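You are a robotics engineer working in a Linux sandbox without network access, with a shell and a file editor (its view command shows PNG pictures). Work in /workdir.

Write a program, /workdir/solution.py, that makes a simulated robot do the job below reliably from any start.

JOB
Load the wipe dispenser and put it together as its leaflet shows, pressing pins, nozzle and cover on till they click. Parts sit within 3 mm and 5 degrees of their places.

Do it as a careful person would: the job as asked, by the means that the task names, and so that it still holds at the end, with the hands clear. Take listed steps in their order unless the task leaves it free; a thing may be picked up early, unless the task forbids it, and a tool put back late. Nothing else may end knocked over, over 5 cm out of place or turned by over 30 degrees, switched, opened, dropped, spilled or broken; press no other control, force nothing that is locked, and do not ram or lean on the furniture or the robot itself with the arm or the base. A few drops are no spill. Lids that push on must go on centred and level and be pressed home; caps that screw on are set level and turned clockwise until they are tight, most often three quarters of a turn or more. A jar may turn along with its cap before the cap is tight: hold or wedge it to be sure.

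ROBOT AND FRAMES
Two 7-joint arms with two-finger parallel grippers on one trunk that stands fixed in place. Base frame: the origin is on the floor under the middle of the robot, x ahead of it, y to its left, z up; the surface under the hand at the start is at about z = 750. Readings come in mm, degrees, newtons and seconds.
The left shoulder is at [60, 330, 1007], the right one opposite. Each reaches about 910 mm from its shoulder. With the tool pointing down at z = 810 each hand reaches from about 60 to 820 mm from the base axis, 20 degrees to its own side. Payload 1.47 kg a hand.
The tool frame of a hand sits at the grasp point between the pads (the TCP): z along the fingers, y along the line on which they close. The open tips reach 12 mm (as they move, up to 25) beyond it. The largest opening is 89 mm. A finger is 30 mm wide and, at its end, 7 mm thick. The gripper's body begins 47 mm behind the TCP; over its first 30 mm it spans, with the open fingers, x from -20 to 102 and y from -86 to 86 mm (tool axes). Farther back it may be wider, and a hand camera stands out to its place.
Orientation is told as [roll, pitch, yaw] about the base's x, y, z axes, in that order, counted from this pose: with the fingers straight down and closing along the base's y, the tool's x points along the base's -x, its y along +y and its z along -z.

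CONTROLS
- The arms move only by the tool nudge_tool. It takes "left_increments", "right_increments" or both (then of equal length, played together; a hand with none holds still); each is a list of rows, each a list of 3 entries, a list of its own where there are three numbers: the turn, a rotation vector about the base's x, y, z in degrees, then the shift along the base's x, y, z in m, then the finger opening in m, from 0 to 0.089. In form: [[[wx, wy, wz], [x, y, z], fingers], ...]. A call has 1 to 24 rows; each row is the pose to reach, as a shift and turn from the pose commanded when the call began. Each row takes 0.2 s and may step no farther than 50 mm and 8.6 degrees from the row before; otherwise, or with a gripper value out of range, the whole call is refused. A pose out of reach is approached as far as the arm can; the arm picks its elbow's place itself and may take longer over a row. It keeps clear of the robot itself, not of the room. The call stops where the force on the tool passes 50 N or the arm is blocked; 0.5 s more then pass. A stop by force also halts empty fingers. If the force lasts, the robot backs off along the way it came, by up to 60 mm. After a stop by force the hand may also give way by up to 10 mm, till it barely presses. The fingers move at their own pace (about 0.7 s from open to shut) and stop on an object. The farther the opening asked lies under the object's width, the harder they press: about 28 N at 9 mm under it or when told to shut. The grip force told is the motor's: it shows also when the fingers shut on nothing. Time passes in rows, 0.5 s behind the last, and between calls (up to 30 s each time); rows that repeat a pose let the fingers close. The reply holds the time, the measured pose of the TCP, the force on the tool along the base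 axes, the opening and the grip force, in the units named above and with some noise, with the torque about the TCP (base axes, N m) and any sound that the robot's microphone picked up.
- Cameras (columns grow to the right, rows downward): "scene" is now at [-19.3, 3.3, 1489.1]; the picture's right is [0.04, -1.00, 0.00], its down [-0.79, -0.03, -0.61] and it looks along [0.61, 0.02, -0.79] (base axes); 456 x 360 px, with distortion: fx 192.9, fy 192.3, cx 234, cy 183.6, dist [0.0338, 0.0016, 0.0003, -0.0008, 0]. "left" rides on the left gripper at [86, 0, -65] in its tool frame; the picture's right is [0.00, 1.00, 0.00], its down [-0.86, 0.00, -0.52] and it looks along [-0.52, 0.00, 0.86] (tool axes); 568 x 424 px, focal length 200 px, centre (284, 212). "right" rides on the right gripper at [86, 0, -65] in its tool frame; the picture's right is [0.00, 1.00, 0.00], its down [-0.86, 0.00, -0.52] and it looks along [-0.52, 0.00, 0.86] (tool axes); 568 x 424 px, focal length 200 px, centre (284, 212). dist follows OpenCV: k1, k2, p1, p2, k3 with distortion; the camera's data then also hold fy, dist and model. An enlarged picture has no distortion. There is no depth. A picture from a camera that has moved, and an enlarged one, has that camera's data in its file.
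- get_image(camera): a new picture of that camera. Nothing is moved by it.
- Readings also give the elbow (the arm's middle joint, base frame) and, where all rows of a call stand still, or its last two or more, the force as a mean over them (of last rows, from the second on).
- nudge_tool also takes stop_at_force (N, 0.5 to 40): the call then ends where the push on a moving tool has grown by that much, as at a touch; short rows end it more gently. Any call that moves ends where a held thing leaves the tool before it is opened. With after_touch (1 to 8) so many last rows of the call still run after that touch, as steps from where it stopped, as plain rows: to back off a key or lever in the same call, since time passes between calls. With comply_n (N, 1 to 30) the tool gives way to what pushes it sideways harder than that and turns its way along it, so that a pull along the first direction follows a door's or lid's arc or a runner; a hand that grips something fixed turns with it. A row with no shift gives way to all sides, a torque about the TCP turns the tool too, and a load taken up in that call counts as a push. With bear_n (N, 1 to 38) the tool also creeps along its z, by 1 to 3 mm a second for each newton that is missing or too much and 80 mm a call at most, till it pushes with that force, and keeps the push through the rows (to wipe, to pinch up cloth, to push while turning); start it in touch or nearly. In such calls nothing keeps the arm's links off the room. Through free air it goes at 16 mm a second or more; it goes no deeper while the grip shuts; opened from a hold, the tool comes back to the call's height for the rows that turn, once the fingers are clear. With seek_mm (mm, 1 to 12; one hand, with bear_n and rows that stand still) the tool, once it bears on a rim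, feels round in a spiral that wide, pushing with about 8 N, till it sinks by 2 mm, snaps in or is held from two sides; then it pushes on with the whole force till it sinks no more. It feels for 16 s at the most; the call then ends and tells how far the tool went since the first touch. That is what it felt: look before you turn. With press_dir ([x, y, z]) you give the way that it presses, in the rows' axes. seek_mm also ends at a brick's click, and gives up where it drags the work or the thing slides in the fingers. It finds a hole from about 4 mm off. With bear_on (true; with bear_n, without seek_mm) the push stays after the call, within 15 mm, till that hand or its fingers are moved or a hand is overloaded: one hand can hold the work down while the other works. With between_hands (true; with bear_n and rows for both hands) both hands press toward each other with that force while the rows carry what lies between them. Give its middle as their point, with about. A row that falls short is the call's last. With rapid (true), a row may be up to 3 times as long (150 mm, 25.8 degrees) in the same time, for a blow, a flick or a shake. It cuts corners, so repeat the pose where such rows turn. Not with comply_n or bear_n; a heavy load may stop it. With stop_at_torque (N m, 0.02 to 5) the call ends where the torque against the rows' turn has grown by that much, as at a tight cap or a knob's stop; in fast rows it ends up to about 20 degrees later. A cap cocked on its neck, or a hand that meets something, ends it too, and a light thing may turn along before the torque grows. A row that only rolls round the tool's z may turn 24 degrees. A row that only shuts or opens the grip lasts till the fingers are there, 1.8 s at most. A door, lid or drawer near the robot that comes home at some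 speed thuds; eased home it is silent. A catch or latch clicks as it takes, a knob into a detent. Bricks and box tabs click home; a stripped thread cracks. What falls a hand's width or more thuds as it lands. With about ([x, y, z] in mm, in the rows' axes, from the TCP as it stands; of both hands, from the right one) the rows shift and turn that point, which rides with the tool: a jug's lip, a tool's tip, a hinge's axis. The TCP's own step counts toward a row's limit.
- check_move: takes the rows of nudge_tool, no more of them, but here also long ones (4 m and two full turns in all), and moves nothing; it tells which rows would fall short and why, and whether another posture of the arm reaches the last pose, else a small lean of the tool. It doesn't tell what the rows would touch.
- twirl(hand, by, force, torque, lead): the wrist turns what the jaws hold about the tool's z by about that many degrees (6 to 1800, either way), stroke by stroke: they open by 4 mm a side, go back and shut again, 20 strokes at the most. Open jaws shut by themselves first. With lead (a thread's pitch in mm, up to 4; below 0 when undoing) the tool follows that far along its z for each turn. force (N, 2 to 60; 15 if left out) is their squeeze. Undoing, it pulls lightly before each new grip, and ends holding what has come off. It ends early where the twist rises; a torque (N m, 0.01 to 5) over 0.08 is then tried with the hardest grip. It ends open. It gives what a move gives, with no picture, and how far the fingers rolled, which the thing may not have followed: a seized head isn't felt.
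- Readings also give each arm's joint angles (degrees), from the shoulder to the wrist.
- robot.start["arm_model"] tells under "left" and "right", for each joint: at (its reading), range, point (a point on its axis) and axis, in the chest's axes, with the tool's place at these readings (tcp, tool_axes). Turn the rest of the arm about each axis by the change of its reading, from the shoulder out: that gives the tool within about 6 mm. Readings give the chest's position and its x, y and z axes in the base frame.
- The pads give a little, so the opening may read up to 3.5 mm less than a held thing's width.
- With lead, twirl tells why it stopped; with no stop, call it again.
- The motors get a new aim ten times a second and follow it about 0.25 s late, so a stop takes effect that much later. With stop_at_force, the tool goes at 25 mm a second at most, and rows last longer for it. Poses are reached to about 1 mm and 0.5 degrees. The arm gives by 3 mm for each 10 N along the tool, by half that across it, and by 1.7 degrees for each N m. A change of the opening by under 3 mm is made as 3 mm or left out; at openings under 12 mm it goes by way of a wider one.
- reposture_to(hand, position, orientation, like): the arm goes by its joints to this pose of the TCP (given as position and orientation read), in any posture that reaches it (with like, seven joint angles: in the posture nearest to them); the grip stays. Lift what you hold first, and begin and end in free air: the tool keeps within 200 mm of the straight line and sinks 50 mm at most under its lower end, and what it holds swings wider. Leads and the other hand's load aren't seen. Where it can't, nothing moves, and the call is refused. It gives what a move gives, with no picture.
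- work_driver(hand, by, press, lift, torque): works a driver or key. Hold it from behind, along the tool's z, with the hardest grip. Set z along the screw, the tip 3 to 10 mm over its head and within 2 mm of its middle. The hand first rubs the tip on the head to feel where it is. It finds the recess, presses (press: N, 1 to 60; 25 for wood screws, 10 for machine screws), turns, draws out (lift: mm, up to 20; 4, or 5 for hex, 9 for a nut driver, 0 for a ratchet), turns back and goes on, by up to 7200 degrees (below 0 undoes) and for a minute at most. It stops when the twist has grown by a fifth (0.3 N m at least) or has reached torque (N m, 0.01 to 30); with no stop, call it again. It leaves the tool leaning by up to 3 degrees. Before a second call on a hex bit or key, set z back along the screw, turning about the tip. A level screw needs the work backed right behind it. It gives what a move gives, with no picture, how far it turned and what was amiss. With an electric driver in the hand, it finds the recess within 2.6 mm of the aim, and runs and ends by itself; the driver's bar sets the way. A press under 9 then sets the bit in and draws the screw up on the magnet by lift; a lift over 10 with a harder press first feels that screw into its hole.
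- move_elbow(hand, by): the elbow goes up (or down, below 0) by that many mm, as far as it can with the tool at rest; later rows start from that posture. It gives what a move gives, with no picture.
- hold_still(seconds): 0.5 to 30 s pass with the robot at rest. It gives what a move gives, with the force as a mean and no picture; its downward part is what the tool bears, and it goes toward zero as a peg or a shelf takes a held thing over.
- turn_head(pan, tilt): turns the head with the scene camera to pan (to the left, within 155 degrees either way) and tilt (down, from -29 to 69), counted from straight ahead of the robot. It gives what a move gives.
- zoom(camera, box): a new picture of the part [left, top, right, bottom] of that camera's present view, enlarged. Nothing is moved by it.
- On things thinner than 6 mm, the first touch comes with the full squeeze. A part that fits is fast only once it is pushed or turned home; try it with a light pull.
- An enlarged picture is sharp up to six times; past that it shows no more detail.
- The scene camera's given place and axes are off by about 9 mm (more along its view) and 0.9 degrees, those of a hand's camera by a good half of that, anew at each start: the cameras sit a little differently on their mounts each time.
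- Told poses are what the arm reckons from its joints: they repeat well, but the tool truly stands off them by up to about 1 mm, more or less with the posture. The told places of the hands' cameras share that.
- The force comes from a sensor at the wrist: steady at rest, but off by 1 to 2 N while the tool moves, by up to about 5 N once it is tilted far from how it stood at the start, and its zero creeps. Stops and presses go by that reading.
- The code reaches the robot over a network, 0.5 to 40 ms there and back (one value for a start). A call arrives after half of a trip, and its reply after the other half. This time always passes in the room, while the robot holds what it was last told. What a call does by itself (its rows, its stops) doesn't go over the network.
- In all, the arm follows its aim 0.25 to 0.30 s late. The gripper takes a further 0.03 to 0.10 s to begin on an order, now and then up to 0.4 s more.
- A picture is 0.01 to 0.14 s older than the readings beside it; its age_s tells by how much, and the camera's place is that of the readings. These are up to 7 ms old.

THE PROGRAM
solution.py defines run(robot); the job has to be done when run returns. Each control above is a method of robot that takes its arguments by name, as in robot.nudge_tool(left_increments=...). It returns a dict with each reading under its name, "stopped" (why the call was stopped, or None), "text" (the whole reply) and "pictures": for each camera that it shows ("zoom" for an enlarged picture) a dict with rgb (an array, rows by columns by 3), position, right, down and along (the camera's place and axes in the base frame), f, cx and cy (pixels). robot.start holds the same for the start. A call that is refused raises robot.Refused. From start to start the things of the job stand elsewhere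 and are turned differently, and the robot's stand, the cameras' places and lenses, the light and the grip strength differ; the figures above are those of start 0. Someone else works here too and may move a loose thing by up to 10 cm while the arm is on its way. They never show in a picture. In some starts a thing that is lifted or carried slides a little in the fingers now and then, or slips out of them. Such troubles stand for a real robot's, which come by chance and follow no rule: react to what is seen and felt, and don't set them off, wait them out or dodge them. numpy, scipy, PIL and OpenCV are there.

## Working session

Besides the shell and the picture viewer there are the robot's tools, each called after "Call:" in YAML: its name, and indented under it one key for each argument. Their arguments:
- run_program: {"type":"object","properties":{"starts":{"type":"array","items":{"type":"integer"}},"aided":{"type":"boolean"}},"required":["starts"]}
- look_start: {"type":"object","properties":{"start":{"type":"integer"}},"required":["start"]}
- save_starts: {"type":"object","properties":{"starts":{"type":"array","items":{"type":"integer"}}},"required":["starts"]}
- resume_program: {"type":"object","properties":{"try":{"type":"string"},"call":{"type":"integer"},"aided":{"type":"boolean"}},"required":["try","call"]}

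Start 0 reads:
time_s: 0.0
left_position: [377.6, 103.6, 1130.3]
left_orientation: [0.0, 0.0, 0.0]
left_wrist_force: [0.0, 0.0, 0.0]
left_ft_torque: [0.0, 0.0, 0.0]
left_grip_width: 88.9
left_gripper_force: 0.0
left_joint angles: [50.3, -16.2, -12.1, 106.4, -3.4, 89.5, -141.3]
left_elbow: [47.9, 362.0, 1302.9]
right_position: [354.5, -164.9, 1125.7]
right_orientation: [-0.1, 0.0, 0.2]
right_wrist_force: [0.0, 0.0, 0.0]
right_ft_torque: [0.0, 0.0, 0.0]
right_grip_width: 88.9
right_gripper_force: 0.1
right_joint angles: [65.1, -29.6, -25.1, 115.2, -12.2, 92.0, -137.7]
right_elbow: [37.1, -433.1, 1285.1]
chest position: [0.2, -0.0, 1006.9]
chest axes: [[1.0, 0.0, 0.0], [0.0, 1.0, 0.0], [0.0, 0.0, 1.0]]
head pan, tilt: [2.3, 52.2]
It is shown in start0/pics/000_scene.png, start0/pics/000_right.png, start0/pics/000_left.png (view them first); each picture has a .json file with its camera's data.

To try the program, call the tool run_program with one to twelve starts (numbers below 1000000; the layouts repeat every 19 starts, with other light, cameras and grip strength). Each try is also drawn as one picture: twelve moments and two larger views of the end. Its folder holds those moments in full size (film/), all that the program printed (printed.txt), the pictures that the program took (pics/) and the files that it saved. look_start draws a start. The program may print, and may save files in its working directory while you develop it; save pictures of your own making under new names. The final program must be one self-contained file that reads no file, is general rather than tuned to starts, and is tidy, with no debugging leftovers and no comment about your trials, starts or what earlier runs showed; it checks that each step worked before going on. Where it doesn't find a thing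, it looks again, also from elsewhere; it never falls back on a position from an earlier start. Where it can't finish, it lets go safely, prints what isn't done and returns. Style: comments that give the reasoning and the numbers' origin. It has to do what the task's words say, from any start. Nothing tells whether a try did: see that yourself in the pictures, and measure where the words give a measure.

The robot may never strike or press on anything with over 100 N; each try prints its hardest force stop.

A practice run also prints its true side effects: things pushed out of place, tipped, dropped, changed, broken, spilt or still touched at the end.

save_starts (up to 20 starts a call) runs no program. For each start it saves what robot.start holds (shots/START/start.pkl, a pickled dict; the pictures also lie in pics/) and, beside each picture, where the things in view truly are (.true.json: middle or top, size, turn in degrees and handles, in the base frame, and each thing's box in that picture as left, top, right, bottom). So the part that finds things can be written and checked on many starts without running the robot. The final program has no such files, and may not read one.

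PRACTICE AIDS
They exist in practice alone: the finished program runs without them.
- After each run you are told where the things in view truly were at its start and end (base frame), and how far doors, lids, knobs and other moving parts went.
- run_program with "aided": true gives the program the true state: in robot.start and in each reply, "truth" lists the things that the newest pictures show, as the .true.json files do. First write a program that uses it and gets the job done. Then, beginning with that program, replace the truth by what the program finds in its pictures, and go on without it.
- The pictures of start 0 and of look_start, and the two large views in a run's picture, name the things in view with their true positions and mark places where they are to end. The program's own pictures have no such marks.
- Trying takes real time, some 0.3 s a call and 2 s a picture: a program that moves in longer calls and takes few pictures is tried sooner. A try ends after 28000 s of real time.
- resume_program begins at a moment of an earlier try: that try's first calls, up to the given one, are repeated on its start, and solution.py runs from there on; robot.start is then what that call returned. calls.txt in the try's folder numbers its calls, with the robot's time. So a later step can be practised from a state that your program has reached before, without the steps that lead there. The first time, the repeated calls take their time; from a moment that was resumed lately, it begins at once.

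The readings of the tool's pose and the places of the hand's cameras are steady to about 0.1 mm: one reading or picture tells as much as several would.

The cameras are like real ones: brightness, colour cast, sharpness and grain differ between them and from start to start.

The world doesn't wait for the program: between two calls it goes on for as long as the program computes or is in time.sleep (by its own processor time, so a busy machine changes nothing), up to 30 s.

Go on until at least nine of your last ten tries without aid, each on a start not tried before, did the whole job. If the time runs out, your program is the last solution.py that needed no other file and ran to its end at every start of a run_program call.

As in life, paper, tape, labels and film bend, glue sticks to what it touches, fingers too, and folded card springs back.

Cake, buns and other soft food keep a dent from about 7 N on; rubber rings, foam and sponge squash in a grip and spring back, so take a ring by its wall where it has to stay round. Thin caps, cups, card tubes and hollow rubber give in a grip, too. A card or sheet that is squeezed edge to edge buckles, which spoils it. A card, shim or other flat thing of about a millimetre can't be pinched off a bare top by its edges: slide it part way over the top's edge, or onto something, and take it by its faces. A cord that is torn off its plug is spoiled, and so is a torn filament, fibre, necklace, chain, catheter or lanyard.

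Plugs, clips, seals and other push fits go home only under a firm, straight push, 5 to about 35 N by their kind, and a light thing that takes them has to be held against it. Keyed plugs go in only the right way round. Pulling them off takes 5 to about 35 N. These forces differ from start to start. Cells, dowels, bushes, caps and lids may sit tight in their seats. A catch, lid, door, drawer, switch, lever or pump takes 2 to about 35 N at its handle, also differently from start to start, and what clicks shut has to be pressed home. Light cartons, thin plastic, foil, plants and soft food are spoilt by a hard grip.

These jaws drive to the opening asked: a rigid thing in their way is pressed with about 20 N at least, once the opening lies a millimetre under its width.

```bash
cd /workdir; ls -laR . | head -50; cat start0/pics/*.json; nproc; free -g; python3 -c "import cv2, scipy, numpy; print(cv2.__version__, scipy.__version__, numpy.__version__)"
```

```text
.:
total 16
drwxr-xr-x  4 agent agent 4096 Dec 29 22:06 .
drwxr-xr-x 22 root  root  4096 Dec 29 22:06 ..
drwxr-xr-x  2 agent agent 4096 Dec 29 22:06 pics
drwxr-xr-x  3 agent agent 4096 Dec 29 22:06 start0

./pics:
total 8
drwxr-xr-x 2 agent agent 4096 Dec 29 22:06 .
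drwxr-xr-x 4 agent agent 4096 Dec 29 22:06 ..

./start0:
total 12
drwxr-xr-x 3 agent agent 4096 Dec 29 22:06 .
drwxr-xr-x 4 agent agent 4096 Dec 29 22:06 ..
drwxr-xr-x 2 agent agent 4096 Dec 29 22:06 pics

./start0/pics:
total 916
drwxr-xr-x 2 agent agent   4096 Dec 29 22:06 .
drwxr-xr-x 3 agent agent   4096 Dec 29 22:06 ..
-rw-r--r-- 1 agent agent    195 Jan  1  1970 000_left.json
-rw-r--r-- 1 agent agent 349858 Jan  1  1970 000_left.png
-rw-r--r-- 1 agent agent    196 Jan  1  1970 000_right.json
-rw-r--r-- 1 agent agent 335634 Jan  1  1970 000_right.png
-rw-r--r-- 1 agent agent    270 Jan  1  1970 000_scene.json
-rw-r--r-- 1 agent agent 228938 Jan  1  1970 000_scene.png
{"position": [291.8, 103.9, 1195.6], "right": [0.0007, 1.0, -0.0007], "down": [0.8552, -0.0002, 0.5183], "along": [0.5183, -0.0009, -0.8552], "f": 199.8, "cx": 284.0, "cy": 212.0, "age_s": 0.112}{"position": [269.2, -164.0, 1190.4], "right": [-0.0025, 1.0, -0.0026], "down": [0.8555, 0.0036, 0.5178], "along": [0.5178, -0.0009, -0.8555], "f": 199.8, "cx": 284.0, "cy": 212.0, "age_s": 0.098}{"position": [-19.3, 3.3, 1489.1], "right": [0.0397, -0.9992, 0.0], "down": [-0.7894, -0.0313, -0.6131], "along": [0.6126, 0.0243, -0.79], "f": 192.9, "cx": 234.0, "cy": 183.6, "fy": 192.3, "dist": [0.0338, 0.0016, 0.0003, -0.0008, 0], "model": "radial", "age_s": 0.122}2
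               total        used        free      shared  buff/cache   available
Mem:               3           0           3           0           0           3
Swap:              0           0           0
4.12.0 1.16.1 2.3.5
```

View /workdir/start0/pics/000_scene.png

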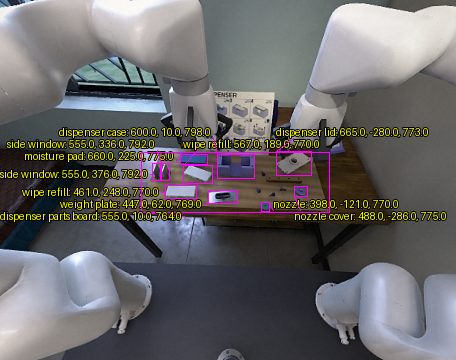

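View /workdir/start0/pics/000_right.png

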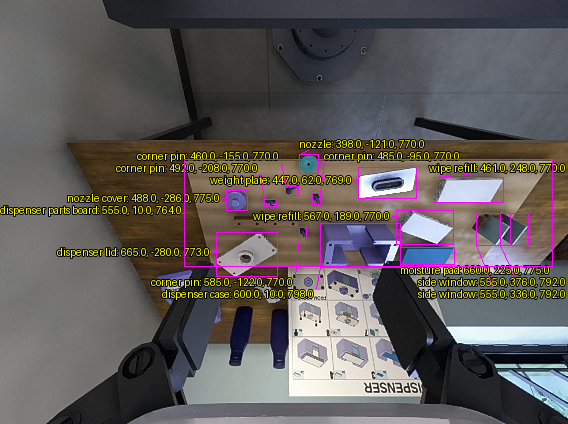

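View /workdir/start0/pics/000_left.png

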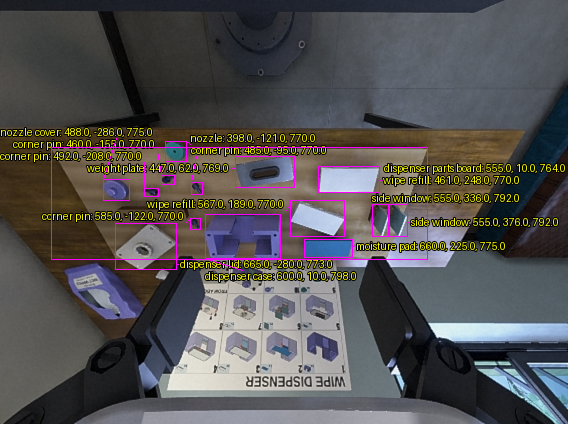

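Call:
save_starts:
  starts: [0,1,2,3,4,5,6,7,8,9,10,11,12,13,14,15,16,17,18]

```text
shots/0: start.pkl, pics/000_scene.true.json, pics/000_right.true.json, pics/000_left.true.json
shots/1: start.pkl, pics/000_scene.true.json, pics/000_right.true.json, pics/000_left.true.json
shots/2: start.pkl, pics/000_scene.true.json, pics/000_right.true.json, pics/000_left.true.json
shots/3: start.pkl, pics/000_scene.true.json, pics/000_right.true.json, pics/000_left.true.json
shots/4: start.pkl, pics/000_scene.true.json, pics/000_right.true.json, pics/000_left.true.json
shots/5: start.pkl, pics/000_scene.true.json, pics/000_right.true.json, pics/000_left.true.json
shots/6: start.pkl, pics/000_scene.true.json, pics/000_right.true.json, pics/000_left.true.json
shots/7: start.pkl, pics/000_scene.true.json, pics/000_right.true.json, pics/000_left.true.json
shots/8: start.pkl, pics/000_scene.true.json, pics/000_right.true.json, pics/000_left.true.json
shots/9: start.pkl, pics/000_scene.true.json, pics/000_right.true.json, pics/000_left.true.json
shots/10: start.pkl, pics/000_scene.true.json, pics/000_right.true.json, pics/000_left.true.json
shots/11: start.pkl, pics/000_scene.true.json, pics/000_right.true.json, pics/000_left.true.json
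shots/12: start.pkl, pics/000_scene.true.json, pics/000_right.true.json, pics/000_left.true.json
shots/13: start.pkl, pics/000_scene.true.json, pics/000_right.true.json, pics/000_left.true.json
shots/14: start.pkl, pics/000_scene.true.json, pics/000_right.true.json, pics/000_left.true.json
shots/15: start.pkl, pics/000_scene.true.json, pics/000_right.true.json, pics/000_left.true.json
shots/16: start.pkl, pics/000_scene.true.json, pics/000_right.true.json, pics/000_left.true.json
shots/17: start.pkl, pics/000_scene.true.json, pics/000_right.true.json, pics/000_left.true.json
shots/18: start.pkl, pics/000_scene.true.json, pics/000_right.true.json, pics/000_left.true.json
```

Call:
look_start:
  start: 1

```text
time_s: 0.0
left_position: [379.3, 96.0, 1095.9]
left_orientation: [-0.2, 0.0, 0.1]
left_wrist_force: [0.0, 0.0, 0.0]
left_ft_torque: [0.0, 0.0, 0.0]
left_grip_width: 88.8
left_gripper_force: 0.1
left_joint angles: [50.3, -16.3, -11.9, 112.2, -3.2, 83.6, -140.7]
left_elbow: [47.1, 362.1, 1302.9]
right_position: [432.1, -302.3, 1037.8]
right_orientation: [0.0, 0.0, 0.0]
right_wrist_force: [0.0, 0.0, 0.0]
right_ft_torque: [0.0, 0.0, 0.0]
right_grip_width: 88.8
right_gripper_force: 0.0
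right_joint angles: [63.8, -33.1, -46.7, 124.6, -23.8, 80.4, -153.6]
right_elbow: [37.1, -462.9, 1271.9]
chest position: [0.0, -0.1, 1007.1]
chest axes: [[1.0, -0.0002, 0.0], [0.0002, 1.0, 0.0], [0.0, 0.0, 1.0]]
head pan, tilt: [-3.3, 51.9]
pictures: runs/002_start1/pics/000_scene.png, runs/002_start1/pics/000_right.png, runs/002_start1/pics/000_left.png
```

```bash
cd /workdir; python3 -c "
import json,pickle
print(json.dumps(json.load(open('shots/0/pics/000_left.true.json')),indent=0).replace('\n',''))
s=pickle.load(open('shots/0/start.pkl','rb'))
for k,v in s.items():
    if k=='pictures':
        for c,p in v.items(): print(c,{a:(b.shape if a=='rgb' else b) for a,b in p.items()})
    else: print(k,v)
"
```

```text
{"time_s": 0.0,"things": [{"name": "moisture pad","centre": [660.0,225.0,775.0],"size": [127.0,57.0,10.0],"yaw": -90.0,"tilt": 0,"foot_top_z": [770.0,780.0],"box": [304,239,352,257]},{"name": "wipe refill","centre": [567.0,189.0,770.0],"size": [124.0,56.0,16.0],"yaw": 68.0,"tilt": 0,"foot_top_z": [762.0,778.0],"box": [290,200,344,236]},{"name": "wipe refill","centre": [461.0,248.0,770.0],"size": [124.0,56.0,16.0],"yaw": 91.0,"tilt": 0,"foot_top_z": [762.0,778.0],"box": [318,166,379,192]},{"name": "weight plate","centre": [447.0,62.0,769.0],"size": [124.0,56.0,14.0],"yaw": -80.0,"tilt": 0,"foot_top_z": [762.0,776.0],"box": [235,156,294,187]},{"name": "side window","centre": [555.0,376.0,792.0],"size": [55.0,4.0,59.0],"yaw": 0.0,"tilt": 2,"foot_top_z": [762.0,821.0],"box": [388,204,407,236]},{"name": "side window","centre": [555.0,336.0,792.0],"size": [55.0,4.0,59.0],"yaw": 0.0,"tilt": 2,"foot_top_z": [762.0,821.0],"box": [372,204,389,236]},{"name": "dispenser lid","centre": [665.0,-280.0,773.0],"size": [168.0,84.0,22.0],"yaw": 127.0,"tilt": 0,"foot_top_z":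 [762.0,784.0],"box": [115,223,176,269]},{"name": "corner pin","centre": [585.0,-122.0,770.0],"size": [16.0,16.0,27.0],"yaw": 21.0,"tilt": 90,"foot_top_z": [762.0,778.0],"box": [190,218,200,229]},{"name": "corner pin","centre": [492.0,-208.0,770.0],"size": [16.0,16.0,27.0],"yaw": -105.0,"tilt": 90,"foot_top_z": [762.0,778.0],"box": [144,188,158,196]},{"name": "corner pin","centre": [460.0,-155.0,770.0],"size": [16.0,16.0,27.0],"yaw": 113.0,"tilt": 90,"foot_top_z": [762.0,778.0],"box": [161,175,174,184]},{"name": "corner pin","centre": [485.0,-95.0,770.0],"size": [16.0,16.0,27.0],"yaw": 27.0,"tilt": 90,"foot_top_z": [762.0,778.0],"box": [191,182,202,194]},{"name": "nozzle","centre": [398.0,-121.0,770.0],"size": [38.0,38.0,17.0],"yaw": 172.0,"tilt": 0,"foot_top_z": [762.0,779.0],"box": [165,141,186,161]},{"name": "nozzle cover","centre": [488.0,-286.0,775.0],"size": [48.0,48.0,26.0],"yaw": -179.0,"tilt": 0,"foot_top_z": [762.0,788.0],"box": [103,179,129,200]},{"name": "dispenser case","centre": [600.0,10.0,798.0],"size": [168.0,84.0,72.0],"yaw": -90.0,"tilt": 0,"foot_top_z": [762.0,834.0],"box": [205,214,280,258]},{"name": "dispenser parts board","centre": [555.0,10.0,764.0],"size": [800.0,320.0,29.0],"yaw": -90.0,"tilt": 0,"foot_top_z": [750.0,779.0],"box": [51,147,427,259]}]}
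stopped None
text time_s: 0.0
left_position: [377.6, 103.6, 1130.3]
left_orientation: [0.0, 0.0, 0.0]
left_wrist_force: [0.0, 0.0, 0.0]
left_ft_torque: [0.0, 0.0, 0.0]
left_grip_width: 88.9
left_gripper_force: 0.0
left_joint angles: [50.3, -16.2, -12.1, 106.4, -3.4, 89.5, -141.3]
left_elbow: [47.9, 362.0, 1302.9]
right_position: [354.5, -164.9, 1125.7]
right_orientation: [-0.1, 0.0, 0.2]
right_wrist_force: [0.0, 0.0, 0.0]
right_ft_torque: [0.0, 0.0, 0.0]
right_grip_width: 88.9
right_gripper_force: 0.1
right_joint angles: [65.1, -29.6, -25.1, 115.2, -12.2, 92.0, -137.7]
right_elbow: [37.1, -433.1, 1285.1]
chest position: [0.2, -0.0, 1006.9]
chest axes: [[1.0, 0.0, 0.0], [0.0, 1.0, 0.0], [0.0, 0.0, 1.0]]
head pan, tilt: [2.3, 52.2]
time_s 0.0
left_position [377.6, 103.6, 1130.3]
left_orientation [0.0, 0.0, 0.0]
left_wrist_force [0.0, 0.0, 0.0]
left_ft_torque [0.0, 0.0, 0.0]
left_grip_width 88.9
left_gripper_force 0.0
left_joint angles [50.3, -16.2, -12.1, 106.4, -3.4, 89.5, -141.3]
left_elbow [47.9, 362.0, 1302.9]
right_position [354.5, -164.9, 1125.7]
right_orientation [-0.1, 0.0, 0.2]
right_wrist_force [0.0, 0.0, 0.0]
right_ft_torque [0.0, 0.0, 0.0]
right_grip_width 88.9
right_gripper_force 0.1
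right_joint angles [65.1, -29.6, -25.1, 115.2, -12.2, 92.0, -137.7]
right_elbow [37.1, -433.1, 1285.1]
chest position [0.2, -0.0, 1006.9]
chest axes [[1.0, 0.0, 0.0], [0.0, 1.0, 0.0], [0.0, 0.0, 1.0]]
head pan, tilt [2.3, 52.2]
scene {'position': array([ -19.3,    3.3, 1489.1]), 'right': array([ 0.0397, -0.9992,  0.    ]), 'down': array([-0.7894, -0.0313, -0.6131]), 'along': array([ 0.6126,  0.0243, -0.79  ]), 'f': 192.9, 'cx': 234.0, 'cy': 183.6, 'fy': 192.3, 'dist': array([ 0.0338,  0.0016,  0.0003, -0.0008,  0.    ]), 'model': 'radial', 'age_s': 0.122, 'rgb': (360, 456, 3)}
right {'position': array([ 269.2, -164. , 1190.4]), 'right': array([-0.0025,  1.    , -0.0026]), 'down': array([0.8555, 0.0036, 0.5178]), 'along': array([ 0.5178, -0.0009, -0.8555]), 'f': 199.8, 'cx': 284.0, 'cy': 212.0, 'age_s': 0.098, 'rgb': (424, 568, 3)}
left {'position': array([ 291.8,  103.9, 1195.6]), 'right': array([ 7.e-04,  1.e+00, -7.e-04]), 'down': array([ 8.552e-01, -2.000e-04,  5.183e-01]), 'along': array([ 0.5183, -0.0009, -0.8552]), 'f': 199.8, 'cx': 284.0, 'cy': 212.0, 'age_s': 0.112, 'rgb': (424, 568, 3)}
arm_model {'left': {'at': [50.29, -16.22, -12.08, 106.38, -3.37, 89.47, -141.28], 'range': [[-175.0, 175.0], [-116.0, 118.0], [-175.0, 175.0], [-3.0, 181.0], [-175.0, 175.0], [-95.0, 178.0], [-175.0, 175.0]], 'point': [[60.0, 330.0, 0.0], [60.0, 330.0, 0.0], [7.7, 392.9, 281.3], [47.7, 362.0, 295.7], [318.3, 151.0, 370.0], [318.3, 151.0, 370.0], [377.7, 103.5, 273.0]], 'axis': [[0.0, 0.0, -1.0], [0.7693, 0.6389, 0.0], [0.1784, -0.2148, -0.9602], [0.6238, 0.7794, -0.0584], [-0.7804, 0.6253, 0.0088], [0.6253, 0.7804, 0.0004], [-0.0006, -0.0001, 1.0]], 'slides': [False, False, False, False, False, False, False], 'tcp': [377.8, 103.5, 123.2], 'tool_axes': [[-1.0, -0.0003, -0.0005], [-0.0003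, 1.0, 0.0001], [0.0006, 0.0001, -1.0]]}, 'right': {'at': [65.06, -29.58, -25.12, 115.22, -12.18, 92.02, -137.75], 'range': [[-175.0, 175.0], [-116.0, 118.0], [-175.0, 175.0], [-3.0, 181.0], [-175.0, 175.0], [-95.0, 178.0], [-175.0, 175.0]], 'point': [[60.0, -330.0, 0.0], [60.0, -330.0, 0.0], [-1.0, -461.2, 254.8], [36.6, -433.1, 278.3], [298.3, -215.7, 365.6], [298.3, -215.7, 365.6], [354.3, -164.6, 268.5]], 'axis': [[0.0, 0.0, 1.0], [-0.9067, 0.4217, 0.0], [-0.2082, -0.4476, 0.8696], [-0.6653, 0.7166, 0.2096], [0.7373, 0.6747, 0.0338], [-0.6751, 0.7378, -0.0012], [-0.0002, -0.0019, -1.0]], 'slides': [False, False, False, False, False, False, False], 'tcp': [354.3, -164.9, 118.7], 'tool_axes': [[-1.0, -0.0036, 0.0002], [-0.0036, 1.0, -0.0019], [-0.0002, -0.0019, -1.0]]}}
```

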